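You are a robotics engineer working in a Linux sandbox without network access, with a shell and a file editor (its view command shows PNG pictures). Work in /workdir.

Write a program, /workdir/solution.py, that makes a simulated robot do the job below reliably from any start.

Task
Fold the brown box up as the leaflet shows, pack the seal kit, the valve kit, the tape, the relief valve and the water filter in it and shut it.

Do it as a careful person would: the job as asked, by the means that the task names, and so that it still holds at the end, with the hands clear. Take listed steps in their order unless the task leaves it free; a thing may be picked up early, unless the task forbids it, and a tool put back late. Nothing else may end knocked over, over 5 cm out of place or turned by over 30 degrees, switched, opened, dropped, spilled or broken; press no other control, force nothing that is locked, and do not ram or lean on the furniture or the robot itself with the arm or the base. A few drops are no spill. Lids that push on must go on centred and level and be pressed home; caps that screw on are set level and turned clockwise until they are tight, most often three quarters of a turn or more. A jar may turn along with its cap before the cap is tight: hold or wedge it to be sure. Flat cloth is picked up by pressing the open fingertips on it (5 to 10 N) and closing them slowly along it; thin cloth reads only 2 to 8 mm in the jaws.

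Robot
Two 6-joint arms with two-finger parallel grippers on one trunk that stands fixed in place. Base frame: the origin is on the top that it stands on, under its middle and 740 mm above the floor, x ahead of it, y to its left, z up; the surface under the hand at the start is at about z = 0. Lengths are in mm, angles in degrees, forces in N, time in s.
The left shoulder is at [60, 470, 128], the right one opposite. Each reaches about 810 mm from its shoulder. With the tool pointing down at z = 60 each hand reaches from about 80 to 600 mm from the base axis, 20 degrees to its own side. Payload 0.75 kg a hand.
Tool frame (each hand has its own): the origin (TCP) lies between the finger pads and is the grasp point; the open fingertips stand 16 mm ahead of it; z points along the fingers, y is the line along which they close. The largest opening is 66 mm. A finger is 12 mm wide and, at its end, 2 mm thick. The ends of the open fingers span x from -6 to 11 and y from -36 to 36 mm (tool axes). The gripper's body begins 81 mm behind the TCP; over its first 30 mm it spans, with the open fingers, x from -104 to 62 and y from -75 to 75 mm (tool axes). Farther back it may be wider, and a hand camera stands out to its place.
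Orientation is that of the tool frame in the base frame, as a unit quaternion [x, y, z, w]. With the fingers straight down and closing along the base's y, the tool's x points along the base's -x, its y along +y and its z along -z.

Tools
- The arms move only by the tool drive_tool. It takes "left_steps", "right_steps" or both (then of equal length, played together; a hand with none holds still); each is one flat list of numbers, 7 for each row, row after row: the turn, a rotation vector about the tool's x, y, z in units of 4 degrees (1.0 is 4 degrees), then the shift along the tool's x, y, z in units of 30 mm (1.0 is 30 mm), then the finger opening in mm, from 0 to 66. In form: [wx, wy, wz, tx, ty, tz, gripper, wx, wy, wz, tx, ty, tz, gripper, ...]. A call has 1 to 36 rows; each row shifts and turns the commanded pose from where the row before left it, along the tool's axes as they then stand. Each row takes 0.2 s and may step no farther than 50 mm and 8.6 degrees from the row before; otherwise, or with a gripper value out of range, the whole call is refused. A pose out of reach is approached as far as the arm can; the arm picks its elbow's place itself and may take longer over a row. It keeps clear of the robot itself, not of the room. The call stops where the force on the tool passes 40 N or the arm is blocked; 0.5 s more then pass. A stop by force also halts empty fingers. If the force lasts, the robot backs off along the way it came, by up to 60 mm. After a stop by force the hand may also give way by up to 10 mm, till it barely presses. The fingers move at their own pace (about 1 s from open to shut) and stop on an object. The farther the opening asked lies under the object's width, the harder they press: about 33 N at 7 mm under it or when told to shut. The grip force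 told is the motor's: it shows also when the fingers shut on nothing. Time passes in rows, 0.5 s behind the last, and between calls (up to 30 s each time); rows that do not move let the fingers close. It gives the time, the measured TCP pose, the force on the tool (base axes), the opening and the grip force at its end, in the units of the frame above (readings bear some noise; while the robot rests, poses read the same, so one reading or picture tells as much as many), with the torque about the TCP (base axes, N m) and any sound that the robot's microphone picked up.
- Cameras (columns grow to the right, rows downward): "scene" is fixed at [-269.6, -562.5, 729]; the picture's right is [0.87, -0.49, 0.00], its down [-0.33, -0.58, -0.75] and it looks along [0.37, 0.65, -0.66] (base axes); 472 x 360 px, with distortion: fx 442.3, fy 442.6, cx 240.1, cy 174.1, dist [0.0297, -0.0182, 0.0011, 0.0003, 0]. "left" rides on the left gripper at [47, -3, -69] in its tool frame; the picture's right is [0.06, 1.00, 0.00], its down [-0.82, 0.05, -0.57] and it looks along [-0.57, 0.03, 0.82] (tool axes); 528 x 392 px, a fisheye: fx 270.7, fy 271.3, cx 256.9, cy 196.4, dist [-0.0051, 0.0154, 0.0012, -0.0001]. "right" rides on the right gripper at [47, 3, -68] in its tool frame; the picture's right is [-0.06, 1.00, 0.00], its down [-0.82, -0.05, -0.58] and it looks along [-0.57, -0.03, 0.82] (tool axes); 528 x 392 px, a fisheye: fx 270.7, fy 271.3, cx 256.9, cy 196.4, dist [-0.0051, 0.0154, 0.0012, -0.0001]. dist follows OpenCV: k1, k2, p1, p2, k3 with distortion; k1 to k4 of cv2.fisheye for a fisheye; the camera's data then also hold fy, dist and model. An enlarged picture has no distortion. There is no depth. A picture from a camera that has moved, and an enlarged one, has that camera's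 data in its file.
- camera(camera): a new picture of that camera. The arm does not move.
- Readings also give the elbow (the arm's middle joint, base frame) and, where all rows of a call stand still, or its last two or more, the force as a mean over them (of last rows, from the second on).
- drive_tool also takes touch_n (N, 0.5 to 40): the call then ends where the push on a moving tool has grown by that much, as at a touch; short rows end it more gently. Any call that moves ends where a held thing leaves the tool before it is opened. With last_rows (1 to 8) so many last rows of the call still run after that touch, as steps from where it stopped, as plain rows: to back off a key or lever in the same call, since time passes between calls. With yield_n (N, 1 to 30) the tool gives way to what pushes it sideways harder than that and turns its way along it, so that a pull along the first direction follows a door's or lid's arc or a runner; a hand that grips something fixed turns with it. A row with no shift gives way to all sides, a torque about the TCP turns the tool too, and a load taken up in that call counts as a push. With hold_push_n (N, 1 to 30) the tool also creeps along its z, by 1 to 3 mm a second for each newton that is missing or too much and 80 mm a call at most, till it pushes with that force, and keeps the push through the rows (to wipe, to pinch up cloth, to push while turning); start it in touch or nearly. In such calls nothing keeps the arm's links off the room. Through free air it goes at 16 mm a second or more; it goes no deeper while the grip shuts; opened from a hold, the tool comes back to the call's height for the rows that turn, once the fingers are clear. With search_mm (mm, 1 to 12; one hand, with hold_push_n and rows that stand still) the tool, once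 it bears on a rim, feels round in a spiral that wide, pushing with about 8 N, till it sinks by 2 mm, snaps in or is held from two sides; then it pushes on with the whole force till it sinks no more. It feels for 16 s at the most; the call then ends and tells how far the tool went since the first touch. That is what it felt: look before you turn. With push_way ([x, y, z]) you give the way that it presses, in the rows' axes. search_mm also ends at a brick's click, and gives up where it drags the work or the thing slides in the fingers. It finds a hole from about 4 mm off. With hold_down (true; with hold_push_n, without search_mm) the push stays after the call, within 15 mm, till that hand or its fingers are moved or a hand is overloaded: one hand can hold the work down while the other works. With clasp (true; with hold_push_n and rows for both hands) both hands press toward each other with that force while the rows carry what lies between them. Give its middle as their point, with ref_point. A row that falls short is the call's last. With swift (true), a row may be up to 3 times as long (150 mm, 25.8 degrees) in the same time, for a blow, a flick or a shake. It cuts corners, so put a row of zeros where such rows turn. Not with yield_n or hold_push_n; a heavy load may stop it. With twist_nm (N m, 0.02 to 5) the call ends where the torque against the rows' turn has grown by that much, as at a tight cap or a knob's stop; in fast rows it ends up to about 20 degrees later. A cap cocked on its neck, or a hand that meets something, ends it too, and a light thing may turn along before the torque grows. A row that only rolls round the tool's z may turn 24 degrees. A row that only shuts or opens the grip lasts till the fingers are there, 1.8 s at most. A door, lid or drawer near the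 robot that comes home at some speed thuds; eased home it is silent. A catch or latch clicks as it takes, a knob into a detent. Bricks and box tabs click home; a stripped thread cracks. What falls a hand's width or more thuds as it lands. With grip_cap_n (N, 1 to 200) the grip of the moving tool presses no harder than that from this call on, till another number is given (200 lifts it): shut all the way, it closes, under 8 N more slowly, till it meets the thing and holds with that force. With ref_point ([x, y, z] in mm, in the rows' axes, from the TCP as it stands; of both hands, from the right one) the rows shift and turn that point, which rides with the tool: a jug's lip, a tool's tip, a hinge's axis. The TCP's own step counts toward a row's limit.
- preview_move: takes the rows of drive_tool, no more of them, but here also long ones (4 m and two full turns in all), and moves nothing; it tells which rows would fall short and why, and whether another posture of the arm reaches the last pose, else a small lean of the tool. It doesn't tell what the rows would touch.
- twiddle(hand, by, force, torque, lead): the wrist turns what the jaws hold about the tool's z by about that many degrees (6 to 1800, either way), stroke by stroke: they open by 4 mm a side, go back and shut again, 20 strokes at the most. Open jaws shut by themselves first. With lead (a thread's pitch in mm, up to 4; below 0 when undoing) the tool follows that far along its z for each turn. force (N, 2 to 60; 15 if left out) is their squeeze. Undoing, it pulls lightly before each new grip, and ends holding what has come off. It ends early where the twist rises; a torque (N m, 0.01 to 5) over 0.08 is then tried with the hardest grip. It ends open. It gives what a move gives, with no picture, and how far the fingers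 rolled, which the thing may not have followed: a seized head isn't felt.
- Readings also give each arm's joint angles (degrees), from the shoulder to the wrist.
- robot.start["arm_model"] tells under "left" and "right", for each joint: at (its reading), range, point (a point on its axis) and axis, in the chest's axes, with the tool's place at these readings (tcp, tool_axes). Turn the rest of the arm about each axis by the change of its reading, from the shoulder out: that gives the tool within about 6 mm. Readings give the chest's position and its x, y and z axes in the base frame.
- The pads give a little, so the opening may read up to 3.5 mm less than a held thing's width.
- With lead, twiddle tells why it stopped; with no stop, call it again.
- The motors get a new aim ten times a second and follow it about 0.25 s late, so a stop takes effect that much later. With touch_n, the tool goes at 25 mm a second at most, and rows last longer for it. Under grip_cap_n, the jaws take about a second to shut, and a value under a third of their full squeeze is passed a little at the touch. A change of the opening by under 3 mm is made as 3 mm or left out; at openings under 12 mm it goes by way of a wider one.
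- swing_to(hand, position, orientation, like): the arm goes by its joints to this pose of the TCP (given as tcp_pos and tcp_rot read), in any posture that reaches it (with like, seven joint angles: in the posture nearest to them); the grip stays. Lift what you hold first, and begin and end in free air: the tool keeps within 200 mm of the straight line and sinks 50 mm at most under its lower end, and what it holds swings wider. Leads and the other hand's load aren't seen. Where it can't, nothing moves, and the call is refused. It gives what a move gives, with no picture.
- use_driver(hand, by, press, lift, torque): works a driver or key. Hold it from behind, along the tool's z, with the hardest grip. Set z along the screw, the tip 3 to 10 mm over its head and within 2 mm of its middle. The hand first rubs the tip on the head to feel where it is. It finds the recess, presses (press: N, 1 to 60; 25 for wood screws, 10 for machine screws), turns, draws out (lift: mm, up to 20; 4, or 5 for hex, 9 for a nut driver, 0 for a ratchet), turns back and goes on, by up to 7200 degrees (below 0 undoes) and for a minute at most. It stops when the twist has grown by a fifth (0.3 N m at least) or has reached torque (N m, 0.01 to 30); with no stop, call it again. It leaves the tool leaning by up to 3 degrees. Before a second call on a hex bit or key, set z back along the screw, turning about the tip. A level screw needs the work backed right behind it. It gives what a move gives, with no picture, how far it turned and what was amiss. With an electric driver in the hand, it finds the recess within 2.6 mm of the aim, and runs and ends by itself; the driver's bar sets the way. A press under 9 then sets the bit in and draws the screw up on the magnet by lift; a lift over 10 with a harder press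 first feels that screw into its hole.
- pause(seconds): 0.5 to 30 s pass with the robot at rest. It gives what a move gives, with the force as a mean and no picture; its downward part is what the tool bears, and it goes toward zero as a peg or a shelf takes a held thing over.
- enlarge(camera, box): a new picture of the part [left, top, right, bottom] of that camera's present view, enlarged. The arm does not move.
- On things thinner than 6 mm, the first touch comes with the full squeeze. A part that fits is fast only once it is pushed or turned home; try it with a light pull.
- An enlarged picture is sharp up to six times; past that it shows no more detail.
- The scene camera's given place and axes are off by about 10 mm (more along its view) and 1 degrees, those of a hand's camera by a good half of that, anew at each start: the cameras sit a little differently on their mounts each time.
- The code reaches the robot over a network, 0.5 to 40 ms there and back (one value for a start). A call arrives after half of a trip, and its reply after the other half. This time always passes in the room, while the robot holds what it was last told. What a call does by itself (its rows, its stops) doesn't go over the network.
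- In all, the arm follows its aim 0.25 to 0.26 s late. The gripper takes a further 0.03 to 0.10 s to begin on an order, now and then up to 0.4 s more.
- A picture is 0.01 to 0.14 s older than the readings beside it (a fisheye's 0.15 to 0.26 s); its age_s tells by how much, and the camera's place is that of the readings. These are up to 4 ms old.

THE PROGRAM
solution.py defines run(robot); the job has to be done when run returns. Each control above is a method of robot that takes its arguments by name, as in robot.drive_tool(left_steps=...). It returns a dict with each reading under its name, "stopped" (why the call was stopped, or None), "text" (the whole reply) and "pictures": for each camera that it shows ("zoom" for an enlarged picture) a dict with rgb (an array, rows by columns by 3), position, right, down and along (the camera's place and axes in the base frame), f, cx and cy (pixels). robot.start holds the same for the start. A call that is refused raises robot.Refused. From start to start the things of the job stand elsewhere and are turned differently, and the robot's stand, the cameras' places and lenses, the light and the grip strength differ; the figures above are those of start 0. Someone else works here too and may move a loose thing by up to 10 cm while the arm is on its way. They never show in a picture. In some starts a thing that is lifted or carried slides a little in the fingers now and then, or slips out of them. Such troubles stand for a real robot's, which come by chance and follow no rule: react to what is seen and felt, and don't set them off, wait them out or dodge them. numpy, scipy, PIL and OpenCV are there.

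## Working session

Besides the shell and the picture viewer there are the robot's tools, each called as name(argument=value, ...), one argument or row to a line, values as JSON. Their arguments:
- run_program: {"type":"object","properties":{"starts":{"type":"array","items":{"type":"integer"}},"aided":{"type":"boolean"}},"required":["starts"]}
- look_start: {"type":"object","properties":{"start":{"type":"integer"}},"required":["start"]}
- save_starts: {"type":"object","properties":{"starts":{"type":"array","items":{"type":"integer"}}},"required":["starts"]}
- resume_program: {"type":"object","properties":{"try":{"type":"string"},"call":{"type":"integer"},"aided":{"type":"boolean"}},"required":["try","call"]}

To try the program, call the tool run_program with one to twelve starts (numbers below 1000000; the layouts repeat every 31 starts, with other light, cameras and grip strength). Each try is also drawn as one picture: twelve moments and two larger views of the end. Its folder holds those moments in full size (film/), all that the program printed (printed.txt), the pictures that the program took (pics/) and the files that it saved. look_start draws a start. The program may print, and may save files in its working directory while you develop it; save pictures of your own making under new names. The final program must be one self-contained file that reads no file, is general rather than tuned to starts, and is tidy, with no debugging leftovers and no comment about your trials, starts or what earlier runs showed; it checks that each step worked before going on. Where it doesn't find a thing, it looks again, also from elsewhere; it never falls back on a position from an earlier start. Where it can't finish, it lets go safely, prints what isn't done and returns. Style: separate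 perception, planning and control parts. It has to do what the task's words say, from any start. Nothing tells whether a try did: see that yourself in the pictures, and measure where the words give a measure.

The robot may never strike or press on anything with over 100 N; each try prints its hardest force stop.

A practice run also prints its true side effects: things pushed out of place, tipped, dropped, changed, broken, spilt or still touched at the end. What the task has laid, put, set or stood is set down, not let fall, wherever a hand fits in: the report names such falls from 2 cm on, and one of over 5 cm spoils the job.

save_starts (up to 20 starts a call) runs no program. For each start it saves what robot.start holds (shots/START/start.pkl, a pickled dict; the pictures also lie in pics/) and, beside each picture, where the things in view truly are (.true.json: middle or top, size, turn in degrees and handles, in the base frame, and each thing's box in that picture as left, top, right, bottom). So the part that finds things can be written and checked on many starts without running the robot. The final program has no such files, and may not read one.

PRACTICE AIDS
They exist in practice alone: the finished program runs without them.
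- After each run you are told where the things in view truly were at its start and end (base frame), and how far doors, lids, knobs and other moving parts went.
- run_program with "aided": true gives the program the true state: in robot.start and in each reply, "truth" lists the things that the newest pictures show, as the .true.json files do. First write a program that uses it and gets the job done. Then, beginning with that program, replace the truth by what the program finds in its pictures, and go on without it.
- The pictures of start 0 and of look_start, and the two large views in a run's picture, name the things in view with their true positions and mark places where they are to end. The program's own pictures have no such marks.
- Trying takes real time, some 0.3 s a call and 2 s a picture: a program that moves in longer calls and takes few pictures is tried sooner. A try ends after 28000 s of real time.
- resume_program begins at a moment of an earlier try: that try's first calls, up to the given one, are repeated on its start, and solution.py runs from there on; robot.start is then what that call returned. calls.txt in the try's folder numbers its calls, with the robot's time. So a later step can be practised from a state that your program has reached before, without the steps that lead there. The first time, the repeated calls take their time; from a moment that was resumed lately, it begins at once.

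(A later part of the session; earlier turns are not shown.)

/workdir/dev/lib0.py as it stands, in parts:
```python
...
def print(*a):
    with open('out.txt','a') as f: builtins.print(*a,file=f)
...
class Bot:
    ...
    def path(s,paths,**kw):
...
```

View /workdir/view/packed075b.png

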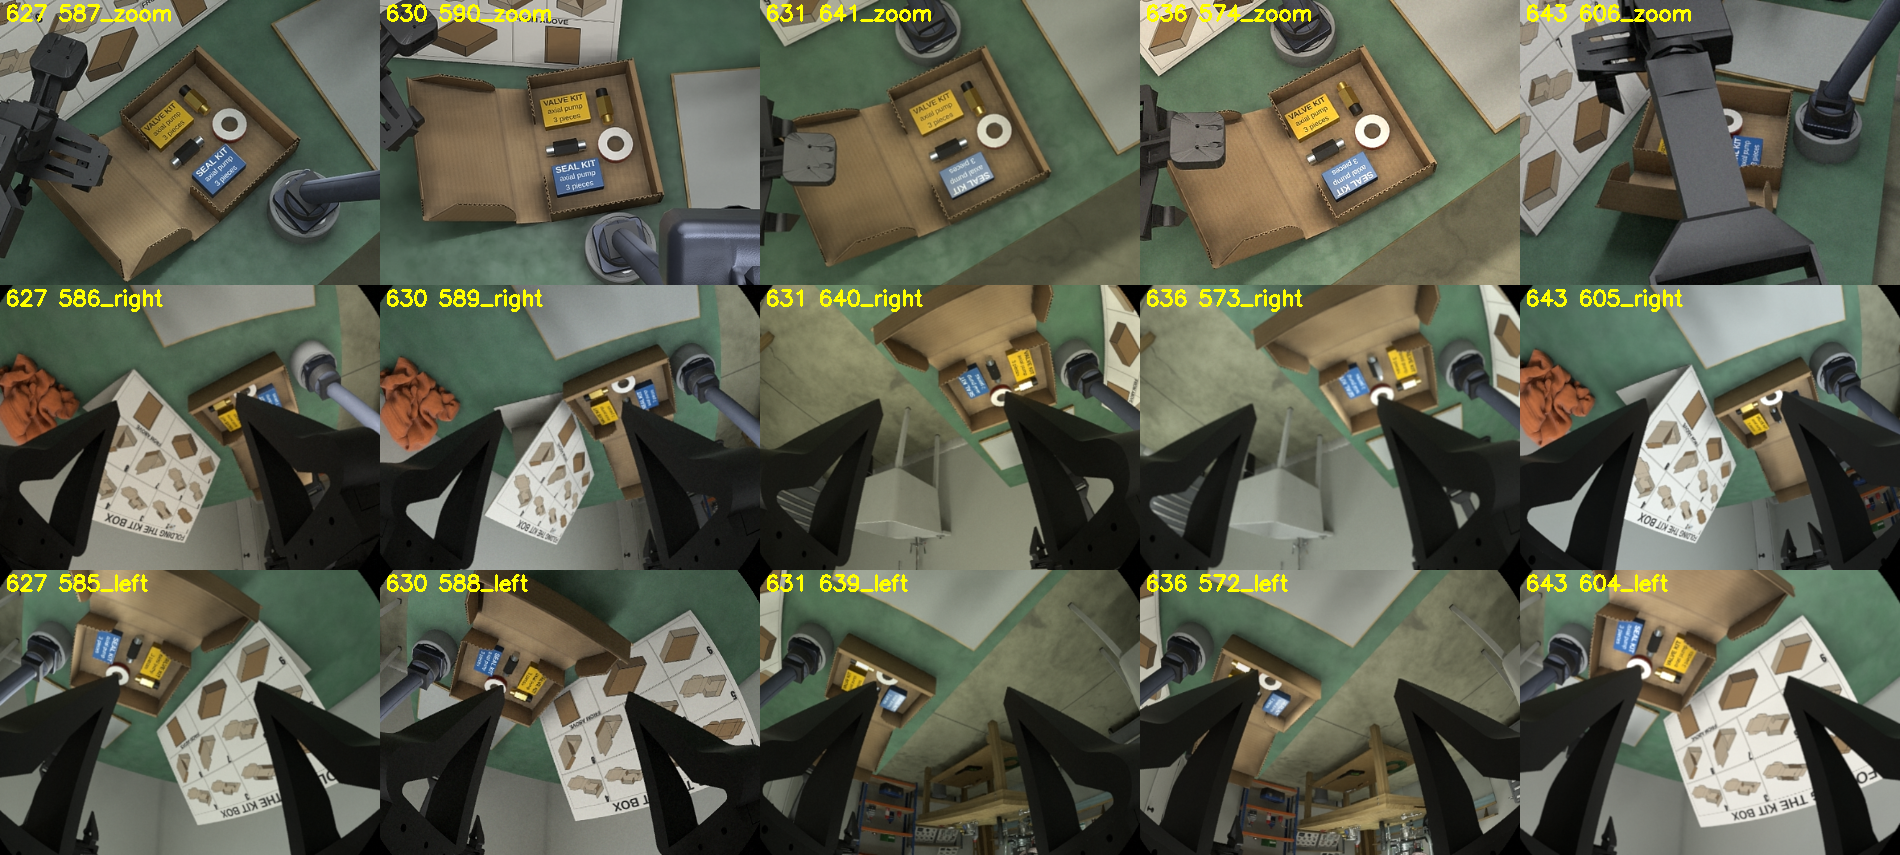

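```bash
cd /workdir && python3 - <<'E'
import glob,cv2,numpy as np,os,re
d='runs/075_start631'
z=sorted(glob.glob(d+'/pics/*_zoom.png'))
print(len(z))
ims=[]
for p in z[:42]:
    im=cv2.resize(cv2.imread(p),(270,205))
    cv2.putText(im,os.path.basename(p)[:3],(5,20),0,.6,(0,255,255),2)
    ims.append(im)
cv2.imwrite('view/z631.png',np.vstack([np.hstack(ims[i:i+7]) for i in range(0,42,7)]))
E
sed -n 1,290p src/g_cell.py
```

```text
69


MIDDLE = (120.0, 0.0, 0.0)      # of the part of the table that the hands reach


class Cell:
    """Both arms, the cameras and what is known of the table."""

    def __init__(self, robot):
        self.link = Link(robot)
        self.arms = {hand: Arm(self.link, hand) for hand in ("left", "right")}
        self.back, self.front = self.arms.values()      # the arms at the box's lid and at its front wall
        self.room = Room([arm.kinematics.shoulder for arm in self.arms.values()], Box(*MIDDLE))
        self.gains = dict.fromkeys(("scene", *self.arms), 1.0)
        self.scene = self.view("scene", robot.start["pictures"]["scene"])
        self.balance([self.scene], colour_gains([self.scene]))

    @property
    def box(self):
        return self.room.box

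    def other(self, arm):
        return self.arms["left" if arm.hand == "right" else "right"]

    def assess(self, arm, motions, boxes=None, spared=()):
        return Planner(arm, self.room).assess(motions, boxes or [self.box], spared)

    def choose(self, arm, styles, motion, spared=(), costs=0.0):
        """The style of a motion that suits an arm best while the other one stays where it is."""
        planner = Planner(arm, self.room, self.other(arm).outline())
        merits = np.array([planner.assess([motion(style)], [self.box], spared)[0][0] for style in styles]) - costs
        note("merit", round(max(merits), 1), styles[np.argmax(merits)])
        if merits.max() < -9:
            raise Trouble(f"the {arm.hand} hand has no room to work")
        return styles[merits.argmax()]

    def travel(self, goals):
        """Takes one arm or both through free air to their aims, by way of their rest if need be."""
        for arm, aim in goals.items():
            if aim.gap is not None and aim.gap < arm.gap - 10:
                arm.grip(aim.gap)
        if not (self.try_travel(goals)
                or self.try_travel({arm: self.resting(arm) for arm in goals}) and self.try_travel(goals)):
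            raise Trouble("an arm has no free way")
        for arm in goals:
            if not arm.in_step:
                arm.swing(arm.q)

    def try_travel(self, goals):
        """Moves the arms together if they can, else in turn; tells whether there was a way."""
        joints = {arm: arm.joints_for([aim])[0] for arm, aim in goals.items()}
        gaps = {arm: max(arm.read("finger_gap"), aim.gap or 0) for arm, aim in goals.items()}

        def steps(arm, other=None):
            way = Planner(arm, self.room, other).route(joints[arm], gaps[arm])
            return way and arm.steps_through(way, goals[arm].gap)

        for arm in goals:
            arm.bias = np.zeros(6)
        if len(goals) == 2:
            both = {arm: steps(arm) for arm in goals}
            if all(both.values()) and self.pass_freely(both, gaps):
                play(both)
                return True
        for first in goals:
            second = self.other(first)
            plan = {first: steps(first, second.outline())}
            if plan[first] and second in goals:
                plan[second] = steps(second, first.outline_at(joints[first], gaps[first]))
            if all(plan.values()):
                for arm, own in plan.items():
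                    play({arm: own})
                return True
        return False

    @staticmethod
    def pass_freely(steps, gaps):
        apart = []
        for index in range(max(map(len, steps.values()))):
            first, second = (arm.outline_at(own[min(index, len(own) - 1)][0], gaps[arm]) for arm, own in steps.items())
            apart.append(first.apart(second))
        return min(apart) > max(3, min(30, apart[0] - 2, apart[-1] - 2))

    def wait(self, seconds=0.5):
        return self.link.call("pause", seconds=seconds)["text"]

    def view(self, camera, picture=None):
        picture = picture or self.link.call("camera", camera=camera)["pictures"][camera]
        view = View(camera, picture, self.gains[camera])
        left, right = (arm.outline() for arm in self.arms.values())
        view.hands = np.r_[left.true, right.true], np.r_[left.radii, right.radii]
        return view

    def balance(self, views, gains):
        """Corrects the colours of these views and of all that their camera takes from now on."""
        self.gains[views[0].camera] *= gains
        for view in views:
            view.rgb, view.maps = view.rgb * gains, {}

    def look(self, arm):
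        """A picture by the hand's camera, with that camera's true place."""
        view = self.view(arm.hand)
        view.joints = arm.read_joints()
        view.position, view.axes = arm.errors.camera_place(arm.kinematics, view)
        return view

    def zoom(self, point, width):
        """An enlarged picture by the scene camera of so many mm round a point."""
        scene = self.scene
        half = vec(0.5, 0.38) * width * scene.focal / np.linalg.norm(point - scene.position)
        size = vec(*scene.rgb.shape[1::-1])
        middle = np.clip(scene.project(point), np.minimum(half, size / 2), np.maximum(size - half, size / 2))
        corners = np.r_[np.maximum(middle - half, 0), np.minimum(middle + half, size)]
        reply = self.link.call("enlarge", camera="scene", box=corners.astype(int).tolist())
        view = self.view("scene", reply["pictures"]["zoom"])
        view.position, view.axes = scene.position, scene.axes @ scene.told[1].T @ view.axes
        return view

    def resting(self, arm):
        """The open hand high and drawn back to its own side."""
        toward = self.box.at(0, 0, 0) - arm.kinematics.shoulder
        return replace(arm.aim_of(vec(0.8 * atan2(toward[1], toward[0]), -28, 108, 0, 85, 0)), gap=OPEN)

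    def rest(self):
        self.travel({arm: self.resting(arm) for arm in self.arms.values()})

    def let_go(self, *arms):
        """Takes the push off these hands, loosens their grip and draws them back from the work."""
        with suppress(Trouble):
            together({arm: [arm.aim.moved(ZERO, gap=None, force=force) for force in (arm.aim.force * Z, ZERO)]
                      for arm in arms})
        for arm in arms:
            with suppress(Trouble):
                arm.load = None
                arm.grip(min(OPEN, arm.read("finger_gap") + 16), grip_cap_n=200)
                if arm.aim.point[2] < 200:
                    ways = [[arm.aim.backed(by, gap=None), arm.aim.backed(by).moved((60 - by) * Z, gap=None)]
                            for by in (45, 20, 0)]
                    arm.follow(ways[self.assess(arm, ways, spared=None)[0].argmax()])

    def survey(self):
        """Looks for blank, leaflet and board in the scene picture; tells whether all are seen."""
        box, share = search_box([self.scene], Box(*MIDDLE), 300, 180)
        if share < 0.2:
            return False
        self.room.box = fit_box([self.scene], box, {"x": 5, "y": 5, "yaw": 2}, (3,))
        self.back, self.front = sorted(self.arms.values(), key=lambda arm: -box.local(arm.kinematics.shoulder)[1])
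        return self.find_furniture([self.scene])

    def find_furniture(self, views):
        """The leaflet faces the blank from its right; the board may lie anywhere."""
        beside = Placed(*self.box.at(350, -110, 0)[:2], self.box.yaw - 90)
        found = (search([(view, [LEAFLET_BORDER]) for view in views], beside, 240, 50, 20),
                 search([(view, [BOARD_BORDER]) for view in views], Placed(*MIDDLE), 380, 90, 20))
        self.room.leaflet, self.room.board = (place if share > 0.22 else None for place, share in found)
        return bool(self.room.leaflet and self.room.board)

    def view_blank(self):
        """Pictures of the flat blank from several postures of both arms."""
        postures = []
        for arm, end in ((self.back, 1), (self.front, -1)):
            targets = [self.box.at(x, end * y, 0) for x in (-110, 0, 110) for y in (-30, 60, 130)]
            postures.append(spread_out(Planner(arm, self.room).lookouts(targets, (170, 260), 900), 5))
        views = []
        for pair in zip(*postures):
            goals = {arm: arm.aim_of(q) for arm, q in zip((self.back, self.front), pair)}
            planner = Planner(self.back, self.room, self.front.outline_at(pair[1], OPEN))
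            crowded = planner.clearance(pair[0], OPEN)[0] < 40
            for lookers in ([[arm] for arm in goals] if crowded else [goals]):
                with suppress(Trouble):
                    self.travel({arm: goals[arm] if arm in lookers else self.resting(arm) for arm in goals})
                    self.wait()
                    views += [self.look(arm) for arm in lookers]
        return views

    def calibrate(self, views):
        """Learns the errors of arms and hand cameras from the flat blank; tells whether all fits."""
        errors, sightings = {}, []
        for hand, arm in self.arms.items():
            own = [view for view in views if view.camera == hand]
            if len(own) < 3:
                return False
            self.balance(own, colour_gains(own))
            errors[hand] = ArmErrors(np.r_[np.zeros(9), camera_shift(own, arm.mount), ZERO])
            for view in own:
                view.position, view.axes = errors[hand].camera_place(arm.kinematics, view)
                edges = align_view(view, self.box)
                if len(edges[0]) > 40:
                    sightings.append((view, edges))
            if sum(view.camera == hand for view, _ in sightings) < 3:
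                return False
        errors, box, miss = fit_arm_errors({hand: arm.kinematics for hand, arm in self.arms.items()},
                                           sightings, errors, self.box)
        note("calib", [len(edges[0]) for _, edges in sightings], round(miss, 2))
        if miss > 0.6:
            return False
        self.room.box = box
        for hand, arm in self.arms.items():
            arm.errors = errors[hand]
            arm.swing(arm.q)
        return True

    def get_ready(self):
        """Finds the things on the table and calibrates all cameras; looks anew where that fails."""
        for _ in range(4):
            self.room.doubt = 25.0
            seen, before = self.survey(), self.scene
            for arm in self.arms.values():
                arm.swing(Planner(arm, self.room).raised(arm.q, 30))
            self.rest()
            views = self.view_blank() if seen else []
            self.rest()
            self.scene = self.view("scene")
            if seen and self.relocated([self.scene]).off(self.box) < 8 and self.calibrate(views):
                self.balance([before, self.scene], card_gains(self.scene, align_view(self.scene, self.box)))
                before.position, before.axes = self.scene.position, self.scene.axes
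                self.room.doubt = 0.0
                if self.find_furniture([before, self.scene]):
                    return
        raise Trouble("the blank, the leaflet and the board are not all seen")

    def relocated(self, views):
        """The box where its silhouette is, if that is plainly not where it was taken to be."""
        if any(arm.aim.force[2] < -10 for arm in self.arms.values()):   # it is held down
            return self.box
        (found, share), silhouettes = search_box(views, self.box, 110, 35), Silhouettes(views)
        plainly = share > max(0.08, 1.4 * search_box(views, self.box, 2, 1, 2)[1] + 0.03)
        return found if plainly and silhouettes.overlap(found) > silhouettes.overlap(self.box) else self.box

    def view_box(self):
        self.wait()
        return [self.look(arm) for arm in self.arms.values()] + [self.zoom(self.box.at(0, 30, 30), 560)]

    def shows(self, box):
        """Whether the cameras show this box rather than the one last known."""
        silhouettes = Silhouettes(self.view_box())
        note("shows", round(silhouettes.overlap(box), 2), round(silhouettes.overlap(self.box), 2))
        return silhouettes.overlap(box) > silhouettes.overlap(self.box)

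    def measure(self, doubtful=(), loose=(), slack=5.0):
        """Looks with all cameras where the box is. `doubtful` creases may stand at any angle."""
        views = self.view_box()
        box = self.relocated(views)
        spreads = {"x": slack, "y": slack, "yaw": slack / 2.5, **dict.fromkeys(loose, 5.0)}
        if doubtful:
            silhouettes = Silhouettes(views)
            if "lid" in doubtful:
                box = silhouettes.scan_lid(box)
                spreads.update(dict.fromkeys(("back", "lid", "flap"), 8.0))
            for name in [name for name in doubtful if name not in spreads]:
                box = silhouettes.scan(fit_box(views, box, spreads), {name: range(0, 121, 4)})
                spreads[name] = 5.0
        self.room.box = fit_box(views, box, spreads)

    def approach(self, goals, loose=()):
        """Travels to aims at the box and makes sure that it has stayed in its place meanwhile."""
        planned = self.box
        self.travel(goals)
        self.measure([], loose)
        if self.box.off(planned) > 12:
            raise Trouble("the box is not where it was")
        for arm in goals:
            arm.trim()

    def spot_spare(self, name, views, near, reach, needed=0.48):
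        """The spare where these views show it, or None."""
        place, share = search_spare(views, name, near, reach, self.room.level(near))
        if self.room.level(place) != self.room.level(near):
            place, share = search_spare(views, name, place, 20, self.room.level(place))
        note("spot", name, views[0].camera, round(place.x), round(place.y), round(place.yaw), round(float(share), 2))
        return place if share > needed else None

    def find_spare(self, name):
        board = self.room.board
        return self.spot_spare(name, [self.zoom(board.at(0, 0, 0), 560)], board, 170) or self.hunt_spare(name)

    def hunt_spare(self, name):
        """The front hand looks for a spare from above: on the board, in the box and on the table round them."""
        arm, board = self.front, self.room.board
        shoulder = arm.kinematics.shoulder
        bearing = atan2(*(board.at(0, 0, 0) - shoulder)[1::-1])
        around = [Placed(*(shoulder + 330 * turn(Z, bearing + by) @ X)[:2], 0) for by in (-40, 0, 40)]
        for near in (board, self.box, *around, self.box, board):
            with suppress(Trouble):
                postures = Planner(arm, self.room, self.back.outline()).lookouts([near.at(0, 0, 0)], (230, 290), 200)
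                self.travel({arm: replace(arm.aim_of(spread_out(postures, 1)[0]), gap=OPEN)})
                self.wait()
                if place := self.spot_spare(name, [self.look(arm)], near, 190):
                    return place
        raise Trouble(f"the {name} is nowhere to be seen")
```

View /workdir/view/z631.png

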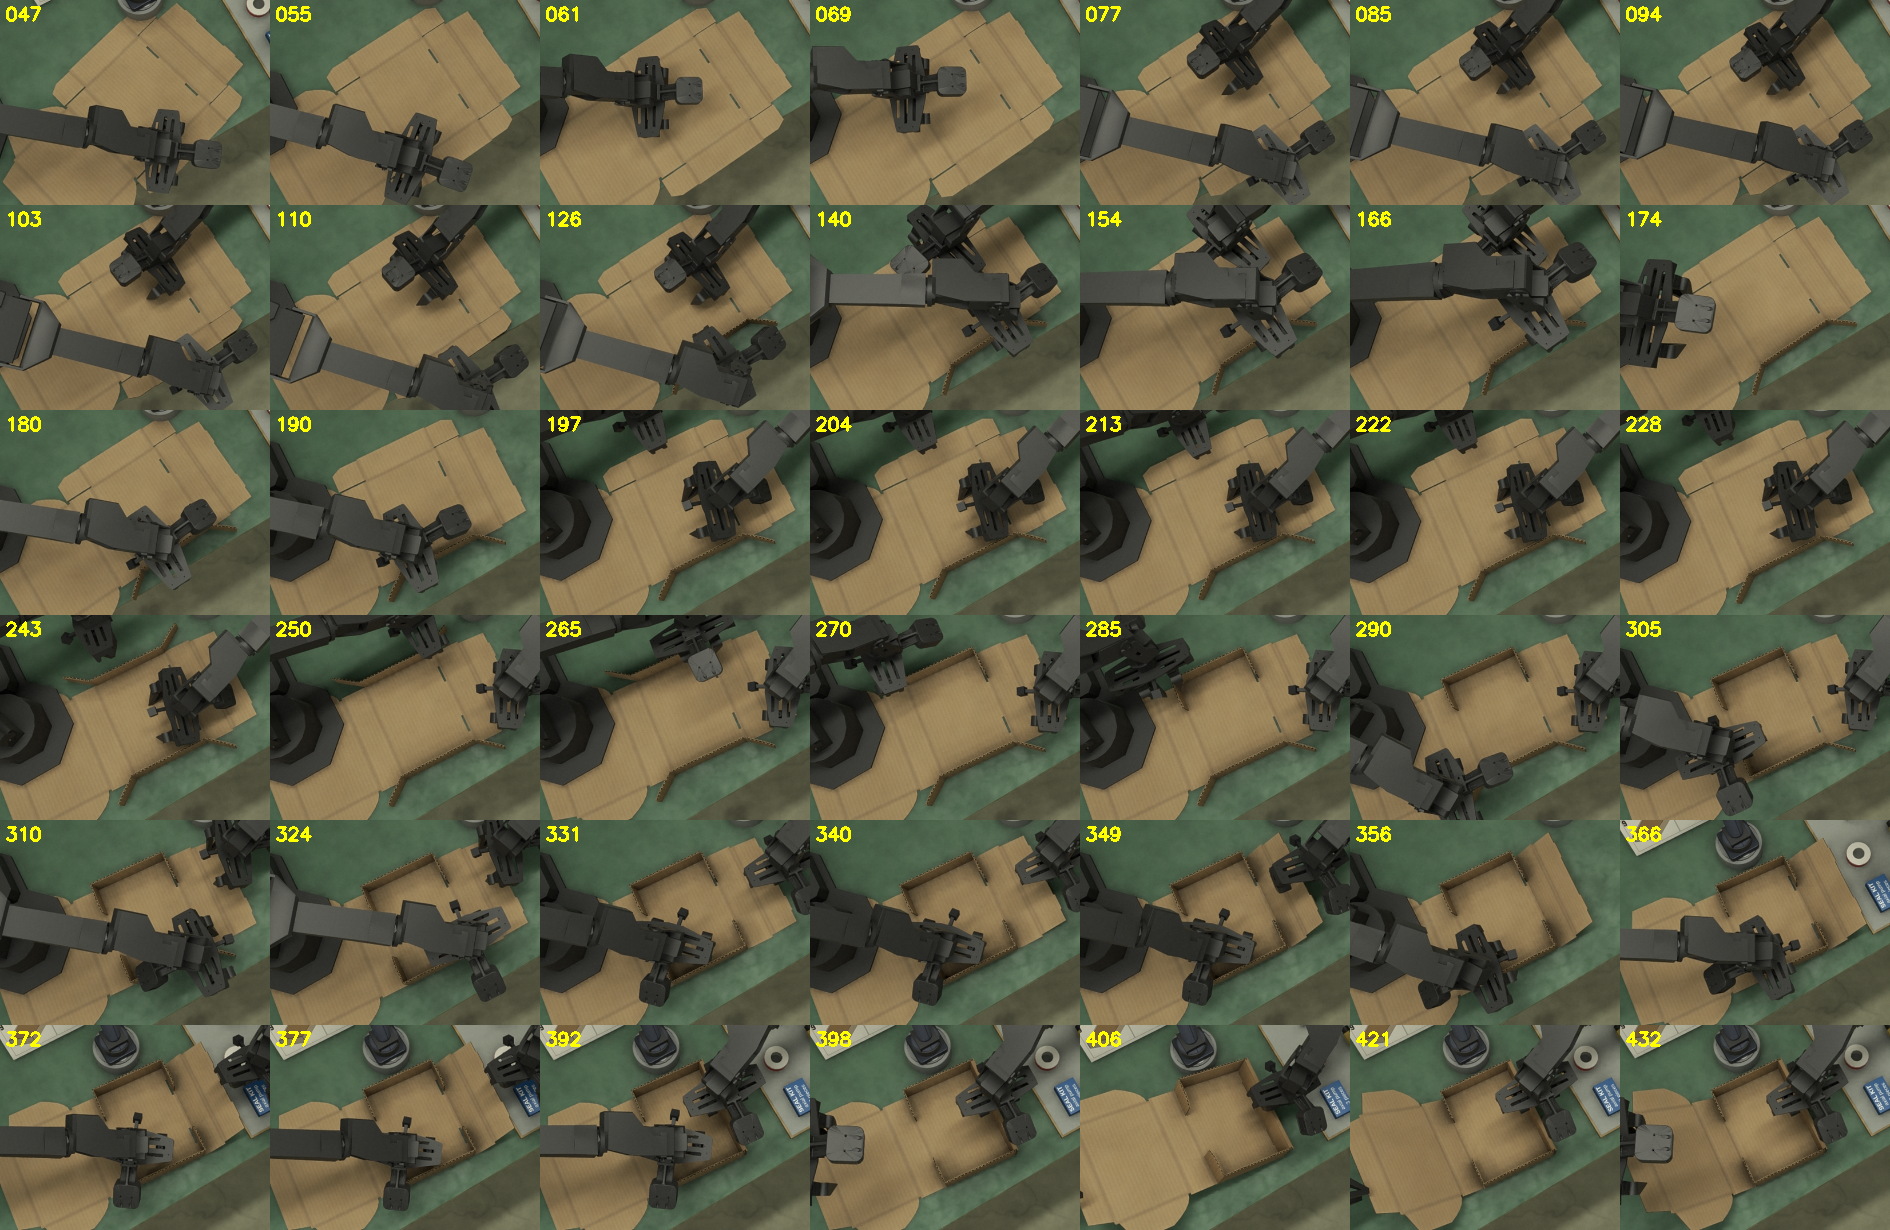

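```bash
cd /workdir && sed -n 108,176p runs/075_start631/calls.txt | awk '{printf "%s:%s:%s ", $1,$2,substr($4,1,2)}'; echo; cat src/f_control.py
```

```text
108:165.2:dr 109:166.3:dr 110:167.0:dr 111:169.0:dr 112:170.1:dr 113:172.1:dr 114:173.1:pa 115:173.1:ca 116:173.2:ca 117:173.2:en 118:175.6:dr 119:177.3:dr 120:178.1:dr 121:179.3:dr 122:180.1:dr 123:180.8:dr 124:181.6:dr 125:182.5:dr 126:184.4:dr 127:185.5:pa 128:185.5:ca 129:185.5:ca 130:185.6:en 131:187.7:dr 132:189.3:dr 133:190.5:dr 134:191.4:dr 135:192.2:dr 136:193.3:dr 137:195.1:dr 138:196.1:pa 139:196.1:ca 140:196.2:ca 141:196.2:en 142:200.8:dr 143:201.8:sw 144:202.7:sw 145:203.7:pa 146:203.8:ca 147:203.8:ca 148:203.8:en 149:206.5:dr 150:209.6:dr 151:210.7:pa 152:210.7:ca 153:210.7:ca 154:210.8:en 155:212.7:dr 156:213.8:dr 157:216.1:dr 158:217.3:dr 159:218.4:dr 160:219.4:pa 161:219.5:ca 162:219.5:ca 163:219.5:en 164:221.5:dr 165:228.3:dr 166:229.3:pa 167:229.3:ca 168:229.4:ca 169:229.4:en 170:232.4:dr 171:233.5:pa 172:234.6:dr 173:235.6:pa 174:235.7:ca 175:235.7:ca 176:235.7:en 


# ======================================================================================
# Control
# ======================================================================================

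class Link:
    """The calls to the robot, and its latest readings."""

    def __init__(self, robot):
        self.robot = robot
        self.readings = robot.start
        self.arms = []

    def call(self, name, **arguments):
        try:
            reply = getattr(self.robot, name)(**arguments)
        except self.robot.Refused as refusal:
            raise Trouble(f"{name} was refused: {refusal}") from refusal
        if "left_tcp_pos" in reply:
            self.readings = reply
        return reply


class Arm:
    """Moves one hand to true poses, allowing for the errors, sag and friction of its soft joints."""

    WEIGHTS = vec(22.7, 14.2, 9.4, -1.7)                # N, to go with Kinematics.weight_levers
    SAG = vec(0, 0.14, 0.11, 0.3, 0.3, 0)               # degrees for each N m of weight
    GIVE = vec(0.7, 0.125, 0.135, 0.4, 0.8, 3.0)        # degrees for each N m of push
    LAG = vec(0.28, 0.38, 0.55, 0.18, 0.15, 0.35)       # degrees that friction holds a joint back
    LOADED_LAG = vec(0, 0.035, 0, 0, 0, 0)              # the same for each N m of weight
    WAIST_TORQUE = 8.3                                  # N m; with much more the robot takes the arm to be blocked

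    def __init__(self, link, hand):
        self.link, self.hand = link, hand
        link.arms.append(self)
        start = link.readings
        self.kinematics = Kinematics(start["arm_model"][hand], vec(*start["chest position"]))
        self.errors = ArmErrors()
        tcp, tool = self.read_pose()
        camera = View(hand, start["pictures"][hand])
        self.mount = (camera.position - tcp) @ tool, tool.T @ camera.axes
        self.gap, self.load = OPEN, None
        self.restart()

    def restart(self, tool=None):
        """Takes the arm as it stands. A stop leaves the robot commanding about that place, and the same `tool`."""
        self.q = self.joints()
        self.aim = self.pose()
        self.lead, self.bias = np.zeros(6), np.zeros(6)
        tcp, standing = self.command(self.q, ZERO, TIP)
        self.commanded = tcp, standing if tool is None else tool
        self.in_step = False

    def read(self, name):
        return self.link.readings[f"{self.hand}_{name}"]

    def read_pose(self):
        return vec(*self.read("tcp_pos")), Rotation.from_quat(self.read("tcp_rot")).as_matrix()

    def read_joints(self):
        rounded = np.array(self.read("joint angles"))[Kinematics.REAL_JOINTS] * self.kinematics.signs
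        return self.kinematics.inverse(*self.read_pose(), rounded)

    def joints(self):
        return self.read_joints() + self.errors.joints

    def aim_of(self, q, contact=TIP):
        tcp, tool = self.kinematics.forward(q)
        return Aim(tcp + self.errors.base + tool @ contact, tool, contact=contact)

    def pose(self, contact=TIP):
        """Where the hand truly is."""
        return self.aim_of(self.joints(), contact)

    def miss(self):
        """From the last aim to where its point truly is."""
        return self.pose(self.aim.contact).point - self.aim.point

    def joints_for(self, aims, near=None):
        return self.kinematics.inverse(np.array([aim.tcp for aim in aims]) - self.errors.base,
                                       np.array([aim.tool for aim in aims]), near)

    def asked(self, q, force, contact):
        """The joint angles to ask for so that, but for friction, the arm rests at q and pushes with the force."""
        weight = self.kinematics.weight_levers(q) @ self.WEIGHTS
        return q - self.errors.joints - self.SAG * weight + self.GIVE * self.kinematics.torques(q, contact, force)

    def command(self, q, force, contact):
        """The pose to ask for, with friction and trim allowed for as well."""
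        lag = self.LAG + self.LOADED_LAG * np.abs(self.kinematics.weight_levers(q) @ self.WEIGHTS)
        return self.kinematics.forward(self.asked(q, force, contact) - self.bias + self.lead * lag)

    def strength(self, aim):
        """How many times the aim's force the arm can push with."""
        waist = self.kinematics.torques(self.joints_for([aim])[0], aim.contact, aim.force)[0]
        return self.WAIST_TORQUE / max(abs(waist), 0.01)

    def outline_at(self, q, gap, force=ZERO):
        true, radii = arm_balls(self.kinematics, q, gap, self.load)
        asked, _ = arm_balls(self.kinematics, self.asked(q, force, TIP), gap, self.load)
        return Outline(true + self.errors.base, asked, radii)

    def outline(self):
        return self.outline_at(self.joints(), self.read("finger_gap"), self.aim.force)

    def relieved(self, aim):
        """The same aim with a slight push away from the mast, if the arm would else be commanded into that."""
        q = self.joints_for([aim], self.q)[0]
        merits = [min(4, self.outline_at(q, self.gap, aim.force + push * X).off_mast()) - push / 2 for push in range(5)]
        return replace(aim, force=aim.force + np.argmax(merits) * X)

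    def advance(self, q, aim):
        """Takes one small step as commanded; gives its shift and turn in the tool's former axes."""
        self.lead = np.clip(self.lead + (q - self.q) / 0.08, -1, 1)
        self.q, self.aim = q, aim
        self.gap = self.gap if aim.gap is None else aim.gap
        (tcp, tool), self.commanded = self.commanded, self.command(q, aim.force, aim.contact)
        return (self.commanded[0] - tcp) @ tool, to_rotvec(tool.T @ self.commanded[1])

    def step_counts(self, aims, speed):
        """How many rows it takes from aim to aim at so many mm a second."""
        counts = []
        for last, aim in zip([self.aim] + aims, aims):
            pace = aim.speed or speed
            counts.append(1 + int(max(np.linalg.norm(aim.point - last.tcp - last.tool @ aim.contact) / (0.2 * pace),
                                      np.linalg.norm(to_rotvec(last.tool.T @ aim.tool)) / min(7.0, 0.3 * pace),
                                      np.linalg.norm(aim.force - last.force) / 6)))
        return counts

    def steps_along(self, aims, speed=60.0, counts=None):
        """Steps that run straight from aim to aim."""
        steps = []
        for last, aim, count in zip([self.aim] + aims, aims, counts or self.step_counts(aims, speed)):
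            start, twist = last.tcp + last.tool @ aim.contact, to_rotvec(last.tool.T @ aim.tool)
            for share in np.arange(1, count + 1) / count:
                steps.append(replace(aim, point=start + share * (aim.point - start),
                                     tool=last.tool @ from_rotvec(share * twist),
                                     force=last.force + share * (aim.force - last.force)))
        joints = self.joints_for(steps, self.q)
        if self.kinematics.room(joints).min() < min(0, self.kinematics.room(self.q)) - 1:
            raise Trouble(f"the {self.hand} arm does not reach")
        return list(zip(joints, steps))

    def steps_through(self, way, gap=None):
        """Steps that run through a list of joint angles, easing in and out."""
        way = np.array(way)
        change = np.abs(np.diff(way, axis=0))
        length = np.r_[0, np.cumsum(np.linalg.norm(change / vec(4.5, 5, 7, 8, 9, 8), axis=1) + 1e-6)]
        pace = np.ones(int(length[-1]) + 3)
        pace[[0, -2, -1]] = 0.5, 0.6, 0.25
        along = np.cumsum(pace) / pace.sum() * length[-1]
        joints = np.array([np.interp(along, length, way[:, k]) for k in range(6)]).T
        return [(q, replace(self.aim_of(q), gap=gap)) for q in joints]

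    def follow(self, aims, speed=60.0, rest=0, **options):
        return play({self: self.steps_along(aims, speed)}, rest, **options)

    def shift(self, by, speed=60.0, rest=0, **changes):
        return self.follow([self.aim.moved(by, **changes)], speed, rest)

    def grip(self, gap, **options):
        """Moves the fingers only; gives the opening that they come to."""
        play({self: [(self.q, replace(self.aim, gap=gap))]}, **options)
        return self.read("finger_gap")

    def trim(self):
        """In free air: takes what the joints are still off by into all further commands."""
        off = self.joints() - self.q
        self.bias = np.clip(self.bias + 0.8 * off, -1.5, 1.5)
        self.q = self.joints()

    def swing(self, q):
        """Goes there by the robot's own joint move, after which its command is known exactly."""
        self.lead, self.bias = np.sign(q - self.joints()), np.zeros(6)
        tcp, tool = self.command(q, ZERO, TIP)
        like = np.insert(q * self.kinematics.signs, 2, 0)
        reply = self.link.call("swing_to", hand=self.hand, position=tcp.tolist(), like=like.tolist(),
                               orientation=Rotation.from_matrix(tool).as_quat().tolist())
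        self.q, self.aim, self.commanded, self.in_step = q, self.aim_of(q), (tcp, tool), True
        if reply["stopped"]:
            self.restart()
            raise Trouble(reply["stopped"])


def play(steps, rest=0, leeway=12.0, **options):
    """Runs steps for one arm or for both together, then so many still rows; gives the replies' text.

    Card that comes free of the fingers stops both arms, and so does a row that falls short. The steps then
    go on, unless a load was lost or rows have fallen short by more than the leeway in all.
    """
    link, count = next(iter(steps)).link, max(map(len, steps.values())) + rest
    steps = {arm: own + own[-1:] * (count - len(own)) for arm, own in steps.items()}
    rows, step_of_row, states = {arm: [] for arm in steps}, [], []
    for index in range(count):
        moves = {arm: arm.advance(*own[index]) for arm, own in steps.items()}
        parts = 1 + int(max(max(np.linalg.norm(shift) / 48, np.linalg.norm(twist) / 8.4)
                            for shift, twist in moves.values()))
        step_of_row += [index] * parts
        states.append([(arm.q, arm.aim, arm.lead, arm.gap, arm.commanded) for arm in link.arms])
        for arm, (shift, twist) in moves.items():
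            rows[arm] += [[*(twist / parts / 4), *(shift / parts / 30 @ from_rotvec(twist * k / parts)), arm.gap]
                          for k in range(parts)]
    text = ""
    for first in range(0, len(step_of_row), 36):
        batch = {f"{arm.hand}_steps": np.ravel(own[first:first + 36]).tolist() for arm, own in rows.items()}
        reply = link.call("drive_tool", **batch, **options)
        text, stopped = text + reply["text"], reply["stopped"]
        if not stopped and "out of reach" not in reply["text"]:
            continue
        row = re.search(r"(?:stopped in|the arm can:) rows? (\d+)", reply["text"])
        index = step_of_row[:first + (int(row.group(1)) if row else 36)][-1]
        for arm, state in zip(link.arms, states[index]):
            arm.q, arm.aim, arm.lead, arm.gap, arm.commanded = state
            arm.in_step = False
        if stopped:
            left = {arm: steps[arm][index:] if arm in steps else [(arm.q, arm.aim)] for arm in link.arms}
            for arm in link.arms:
                arm.restart(arm.commanded[1])
            if "left the tool" not in stopped:
                raise Trouble(stopped)
            if any(arm.load for arm in steps):
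                raise Trouble("a thing has slipped from the fingers")
        else:
            left = {arm: own[index + 1:] for arm, own in steps.items() if index + 1 < count}
            short = re.search(r"short by ([\d.]+) mm and ([\d.]+)", reply["text"])
            leeway -= max(1.0, sum(map(float, short.groups()))) if short else 7
            if leeway < 0:
                raise Trouble("a move fell short")
        return text + (play(left, leeway=leeway) if left else "")
    return text


def together(ways, speed=60.0):
    """Takes both hands through equally many aims, so that they reach each pair at the same time."""
    counts = np.max([arm.step_counts(aims, speed) for arm, aims in ways.items()], 0).tolist()
    return play({arm: arm.steps_along(aims, counts=counts) for arm, aims in ways.items()})
```

```bash
cd /workdir && sed -n 1,300p src/e_planning.py
```

```text
# ======================================================================================
# Planning
# ======================================================================================

AMPLE = 18.0        # more free space than this round an arm counts for nothing
RANDOM = np.random.default_rng(0)


@dataclass(frozen=True)
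class Aim:
    """The tool's point `contact` is to be at `point`, pushing with `force`; gap None keeps the grip.

    `box` is how the box stands by then, where the hand changes that.
    """
    point: np.ndarray
    tool: np.ndarray
    gap: float = None
    force: np.ndarray = field(default_factory=ZERO.copy)
    contact: np.ndarray = field(default_factory=TIP.copy)
    speed: float = None
    box: Box = None

    @property
    def tcp(self):
        return self.point - self.tool @ self.contact

    def moved(self, shift, **changes):
        """The same aim shifted, and without force or speed of its own unless they are given."""
        return replace(self, **{"point": self.point + shift, "force": ZERO, "speed": None, **changes})

    def backed(self, by, **changes):
        """The same aim drawn back along the fingers."""
        return self.moved(-by * self.tool[:, 2], **changes)


@dataclass(frozen=True)
class Outline:
    """Balls that cover an arm as it truly stands and as it is commanded; the robot's guard goes by the latter."""
    true: np.ndarray
    asked: np.ndarray
    radii: np.ndarray

    def __getitem__(self, postures):
        return Outline(self.true[postures], self.asked[postures], self.radii)

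    def off_mast(self):
        return (mast_distance(self.asked) - self.radii).min(-1) - 5

    def apart(self, other):
        """For each of its postures, the free space between this arm and another."""
        gaps = [(cdist(own.reshape(-1, 3), theirs) - other.radii).min(1).reshape(own.shape[:-1])
                for own, theirs in ((self.true, other.true), (self.asked, other.asked))]
        return (np.minimum(*gaps) - self.radii).min(-1) - 5


def posture(roll, lean=0.0, toward=0.0):
    """The downward tool, rolled about the vertical, its fingers then leant toward a bearing."""
    return turn(turn(Z, toward) @ -Y, lean) @ turn(Z, roll) @ DOWN


def segment_distance(points, start, end):
    share = np.clip((points - start) @ (end - start) / ((end - start) ** 2).sum(), 0, 1)
    return np.linalg.norm(points - start - share[..., None] * (end - start), axis=-1)


def mast_distance(points):
    return np.minimum(segment_distance(points, vec(0, 0, 60), vec(-170, 0, 700)) - 36,
                      np.maximum(np.hypot(points[..., 0], points[..., 1]) - 48, points[..., 2] - 55))


@dataclass
class Room:
    """What stands on the table, as far as it is known."""
    shoulders: list
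    box: Box
    leaflet: Placed = None
    board: Placed = None
    doubt: float = 0.0      # how far leaflet and board may be from where they are taken to be

    def distance(self, points):
        """Distance from everything that must not be touched: camera mast, leaflet and spares."""
        return np.minimum(self.things_distance(points), mast_distance(points))

    def holds(self, place):
        """Whether a place lies within the walls of the box."""
        return (np.abs(self.box.local(place.at(0, 0, 0))[:2]) < (95, 72)).all()

    def level(self, place):
        """The height of what a thing at this place lies on."""
        on_board = (np.abs(self.board.local(place.at(0, 0, 0))) < BOARD).all()
        return CARD if self.holds(place) else BOARD[2] * on_board

    def things_distance(self, points):
        nearest = np.full(points.shape[:-1], 1e3)
        if self.leaflet:
            local = self.leaflet.local(points)
            face = (local - vec(0, -LEAFLET[1], 0)) @ unit(vec(0, -LEAFLET[2], LEAFLET[1] + LEAFLET_TOP))
            nearest = np.minimum(nearest, np.maximum(block_distance(local, LEAFLET * vec(-1, -1, 0), LEAFLET), face))
        for size in (BOARD, LOAD) if self.board else ():
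            nearest = np.minimum(nearest, block_distance(self.board.local(points), size * vec(-1, -1, 0), size))
        return nearest - self.doubt

    def plinth_distance(self, points):
        """Distance from the arms' own turrets and base plates."""
        nearest = np.full(points.shape[:-1], 1e3)
        for shoulder in self.shoulders:
            local = points - shoulder * vec(1, 1, 0)
            nearest = np.minimum.reduce([
                nearest, segment_distance(local, ZERO, shoulder * Z) - 66,
                np.linalg.norm(points - shoulder, axis=-1) - 86,
                np.maximum(np.hypot(local[..., 0], local[..., 1]) - 108, local[..., 2] - 20),
                block_distance(local, vec(-200, -55, 0), vec(0, 55, 65))])
        return nearest


class Planner:
    """Finds postures and ways for one arm among the things on the table and the other arm."""

    def __init__(self, arm, room, other=None):
        self.arm, self.room, self.other = arm, room, other

    def clearance(self, q, gap):
        """Free space round the arm for each row of joint angles."""
        return self.free_space(self.arm.outline_at(np.atleast_2d(q), gap), self.room.box)

    def free_space(self, outline, box, spared=None):
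        """With `spared`, the fingers are at work: they may touch the table and all panels but those."""
        centres, fingers = outline.true, 2 * len(FINGER_BALLS)
        free = np.minimum(centres[..., 2], box.distance(centres))
        if spared is not None:
            free[:, :fingers] = box.distance(centres[:, :fingers], spared) + 8
        free = np.minimum(free, self.room.distance(centres))
        free[:, :-LINK_BALLS] = np.minimum(free, self.room.plinth_distance(centres))[:, :-LINK_BALLS]
        free = np.minimum((free - outline.radii).min(1), outline.off_mast())
        return np.minimum(free, outline.apart(self.other)) if self.other else free

    def ease(self, q):
        """For each row of joint angles, a penalty for awkward joints, in mm of free space."""
        room = self.arm.kinematics.room(q)
        awkward = np.maximum(12 - room, 0) + np.maximum(30 - q[:, 4], 0) + np.maximum(50 - q[:, 2], 0)
        return np.where((room < 2) | (q[:, 4] < 12) | (q[:, 2] < 31), -100.0, -0.2 * awkward - 0.01 * np.abs(q[:, 3]))

    def assess(self, motions, boxes, spared=()):
        """For motions of equally many aims: their merits, and the outlines that the arm sweeps."""
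        count = len(motions[0])
        q = self.arm.joints_for([aim for motion in motions for aim in motion])
        merits = self.ease(q).reshape(-1, count).min(1)
        q = q.reshape(-1, count, 6)
        merits -= 100 * (np.abs(np.diff(q, axis=1)).max((1, 2), initial=0) > 120)
        merits -= 0.01 * np.abs(q[:, 0] - self.arm.q).sum(1)
        free, swept = np.full(len(motions), AMPLE), []
        for k, aim in enumerate(motions[0]):
            swept.append(self.arm.outline_at(q[:, k], self.arm.gap if aim.gap is None else aim.gap, aim.force))
            for box in [aim.box] if aim.box else boxes:
                free = np.minimum(free, self.free_space(swept[-1], box, spared))
        return merits + free, Outline(*(np.hstack([getattr(outline, part) for outline in swept])
                                        for part in ("true", "asked", "radii")))

    def route(self, goal, gap):
        """Joint angles to pass through on a free way to the goal, or None."""
        start = self.arm.q
        if self.clearance(goal, gap)[0] < -3:
            return None
        needed = min(25.0, self.clearance([start, goal], gap).min() - 2)
        ways = [[start, goal]]
        lifts = (0, 40, 90, 160, 240)
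        for before, after in itertools.product(lifts, lifts):
            ways.append([start, self.raised(start, before), self.raised(goal, after), goal])
        for _ in range(150):
            between = np.array([self.raised(start, RANDOM.uniform(0, 120)), self.raised((start + goal) / 2, 120),
                                self.raised(goal, RANDOM.uniform(0, 120))])
            between += RANDOM.normal(size=(3, 6)) * np.outer((0.2, 1, 0.2), (20, 25, 25, 15, 25, 30))
            ways.append([start, *between, goal])
        ways.sort(key=lambda way: np.linalg.norm(np.diff(way, axis=0) * vec(1, 1, 1, .3, .4, .2), axis=1).sum())
        best, most = None, -np.inf
        for way in ways:
            q = np.vstack([np.linspace(a, b, 2 + int(np.abs((b - a) * vec(1, 1, 1, .5, .5, .3)).max() / 2.5))
                           for a, b in zip(way, way[1:])])
            if self.arm.kinematics.room(q).min() < min(0, self.arm.kinematics.room(start)):
                continue
            if self.clearance(q[::5], gap).min() > most and self.clearance(q, gap).min() > most:
                best, most = way, self.clearance(q, gap).min()
                if most >= needed:
                    break
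        return best if most >= min(needed, 4) else None

    def raised(self, q, height):
        """The same wrist angles with the wrist so much higher."""
        tcp, tool = self.arm.kinematics.forward(q)
        higher = self.arm.kinematics.inverse(tcp + height * Z, tool, q)
        if self.arm.kinematics.room(higher) > 2 and higher[4] > 12:
            return higher
        return q - vec(0, height / 10, 0, 0, 0, 0)

    def lookouts(self, targets, distances, count):
        """Free postures from which the hand's camera sees one of the targets."""
        place, axes = self.arm.mount
        gaze = axes @ unit(vec(0, -0.3, 1))     # above the fingers, which fill the picture's foot
        aims = []
        for _ in range(count):
            target = targets[RANDOM.integers(len(targets))]
            away = target - self.arm.kinematics.shoulder
            bearing = atan2(away[1], away[0])
            tool = posture(bearing + RANDOM.uniform(-110, 110), RANDOM.uniform(0, 50),
                           bearing + RANDOM.uniform(-130, 130))
            aims.append(Aim(target, tool, contact=place + RANDOM.uniform(*distances) * gaze))
        q = self.arm.joints_for(aims)
        steep = np.array([(aim.tool @ gaze)[2] < -0.6 for aim in aims])
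        x, y, _ = np.transpose([aim.tcp for aim in aims])
        behind_mast = (x < 30) & (y * np.sign(self.arm.kinematics.shoulder[1]) < 90)
        q = q[steep & ~behind_mast & (self.arm.kinematics.room(q) > 10) & (q[:, 4] > 22) & (np.abs(q[:, 3]) < 70)]
        if not len(q) or self.clearance(q, OPEN).max() <= 35:
            raise Trouble(f"the {self.arm.hand} hand has nowhere to look from")
        return q[self.clearance(q, OPEN) > 35]


def spread_out(postures, count):
    """So many of the postures as unlike each other as can be, in the order of their roll."""
    scaled = postures * vec(2, 2, 2, 1.5, 1.5, 0.5)
    chosen = [np.linalg.norm(scaled - scaled.mean(0), axis=1).argmin()]
    while len(chosen) < min(count, len(postures)):
        chosen.append(cdist(scaled, scaled[chosen]).min(1).argmax())
    return sorted(postures[chosen], key=lambda q: q[5])


def best_pair(first, second):
    """Merit and indices of the best motions of two arms that keep clear of each other."""
    (merits, outlines), (other_merits, other_outlines) = first, second
    others = np.argsort(-other_merits)[:300]
    best = -np.inf, 0, 0
    for index in np.argsort(-merits)[:12]:
        apart = np.minimum(other_outlines[others].apart(outlines[index]), AMPLE)
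        parts = np.array([np.full(len(others), merits[index]), other_merits[others], apart])
        total = parts.min(0) + 0.3 * (parts.mean(0) - parts.min(0))
        best = max(best, (total.max(), index, others[total.argmax()]))
    note("pair", round(best[0], 1), round(merits[best[1]], 1), round(other_merits[best[2]], 1))
    return best


def facing(fingers, closing):
    """The tool whose fingers point one way and close along another."""
    return np.column_stack([np.cross(closing, fingers), closing, fingers])


def across(box, panel, lean, side):
    """The tool that closes across a panel's crease, its fingers leaning toward the box's middle."""
    outward = box.axes @ vec(*PANELS[panel].outward, 0)
    return facing(-Z * cos(lean) - outward * sin(lean), side * (outward * cos(lean) - Z * sin(lean)))


def pressing_aims(box, spots, shoulder):
    """Ways to press the base down with both open fingertips at one of the spots."""
    aims = []
    for spot, lean, aside, roll in itertools.product(spots, (10, 22, 34), range(-75, 76, 25), (0, 180)):
        point = box.point("base", spot) + 4.75 * sin(lean) * Z
        toward = atan2(*(point - shoulder)[1::-1]) + aside
        aims.append(Aim(point, posture(toward + roll, lean, toward), OPEN))
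    return aims


def lever(crease, spot):
    return (spot - PANELS[crease].spot(0, 0)) @ vec(*PANELS[crease].outward, 0)


def free_edge(panel):
    return PANELS[panel].spot(PANELS[panel].width(0), 0)


def lifting_aims(box, crease, panel, side, angle, squeeze, leans, gap=0.0):
    """A finger is set on the table at a panel's edge, pressed against it and taken up with it.

    The back of the shut fingers has the best hold on an edge that lies flat; an open finger scoops up a raised one.
    """
    edge, rise = free_edge(panel), angle - box.angles[crease]
    start, outward = box.point(panel, edge), box.axes @ vec(*PANELS[panel].outward, 0)
    beside, slope = (gap / 2, 0.1) if gap else (-2.5, -0.25)
    contact = TIP + side * beside * Y + start[2] / cos(leans[0] + 6) * vec(0, slope * side, -1)
    down = Aim(start, across(box, panel, leans[0], side), gap, -8 * Z - squeeze[0] * outward, contact, 10)
    aims = [down.moved((7 + start[2] * sin(leans[0] + 6)) * outward, force=-10 * Z, speed=15), down]
    for bend in np.linspace(0, rise, 9)[1:]:
        bent = box.folded({crease: box.angles[crease] + bend})
        out, inner = bent.directions(panel)
        force = (min(1, bend / 20) * 0.8 * PANELS[crease].moment / lever(crease, edge) * inner
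                 - np.interp(bend, (5, rise), squeeze) * out)
        aims.append(replace(down, point=bent.point(panel, edge), force=force, speed=15 + 2 * start[2],
                            tool=across(box, panel, np.interp(bend, (0, 25), leans), side)))
    return aims


def pushing_aim(box, panel, along, side, lean, gap, force, overlap=14):
    """The back of a finger behind a panel's free edge."""
    out, inner = box.directions(panel)
    edge, tool = box.point(panel, PANELS[panel].spot(PANELS[panel].width(along), along)), across(box, panel, lean, side)
    back = -tool[:, 2] * cos(22) - side * tool[:, 1] * sin(22)
    up = back if back @ inner > 0 else out
    overlap = min(overlap, (edge[2] - 1) / max(up[2], 0.01))
    return Aim(edge - overlap * up, tool, gap, force, TIP - (gap / 2 + 1.3) * side * Y, box=box)
```

```bash
cd /workdir && python3 - <<'E'
import glob,cv2,numpy as np,os,json
d='runs/075_start631/pics'
rows=[]
for z in (126,140,154,166):
    col=[]
    for n in (f'{z}_zoom',f'{z-1}_right',f'{z-2}_left'):
        im=cv2.resize(cv2.imread(f'{d}/{n}.png'),(440,330))
        cv2.putText(im,n,(5,20),0,.7,(0,255,255),2)
        col.append(im)
        if 'zoom' not in n:
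            j=json.load(open(f'{d}/{n}.json')); print(n,np.round(j['position']),np.round(j['along'],2))
    rows.append(np.vstack(col))
cv2.imwrite('view/z631b.png',np.hstack(rows))
E
```

```text
125_right [ 359. -188.  142.] [-0.36  0.52 -0.77]
124_left [154. -60.  50.] [ 0.17 -0.92 -0.35]
139_right [ 302. -140.  217.] [ 0.01  0.39 -0.92]
138_left [133. -70. 216.] [ 0.2  -0.83 -0.53]
153_right [ 304. -151.  288.] [ 0.04  0.5  -0.87]
152_left [140. -41. 253.] [ 0.17 -0.66 -0.73]
165_right [ 300. -145.  330.] [ 0.04  0.49 -0.87]
164_left [144. -29. 269.] [ 0.17 -0.66 -0.73]
```

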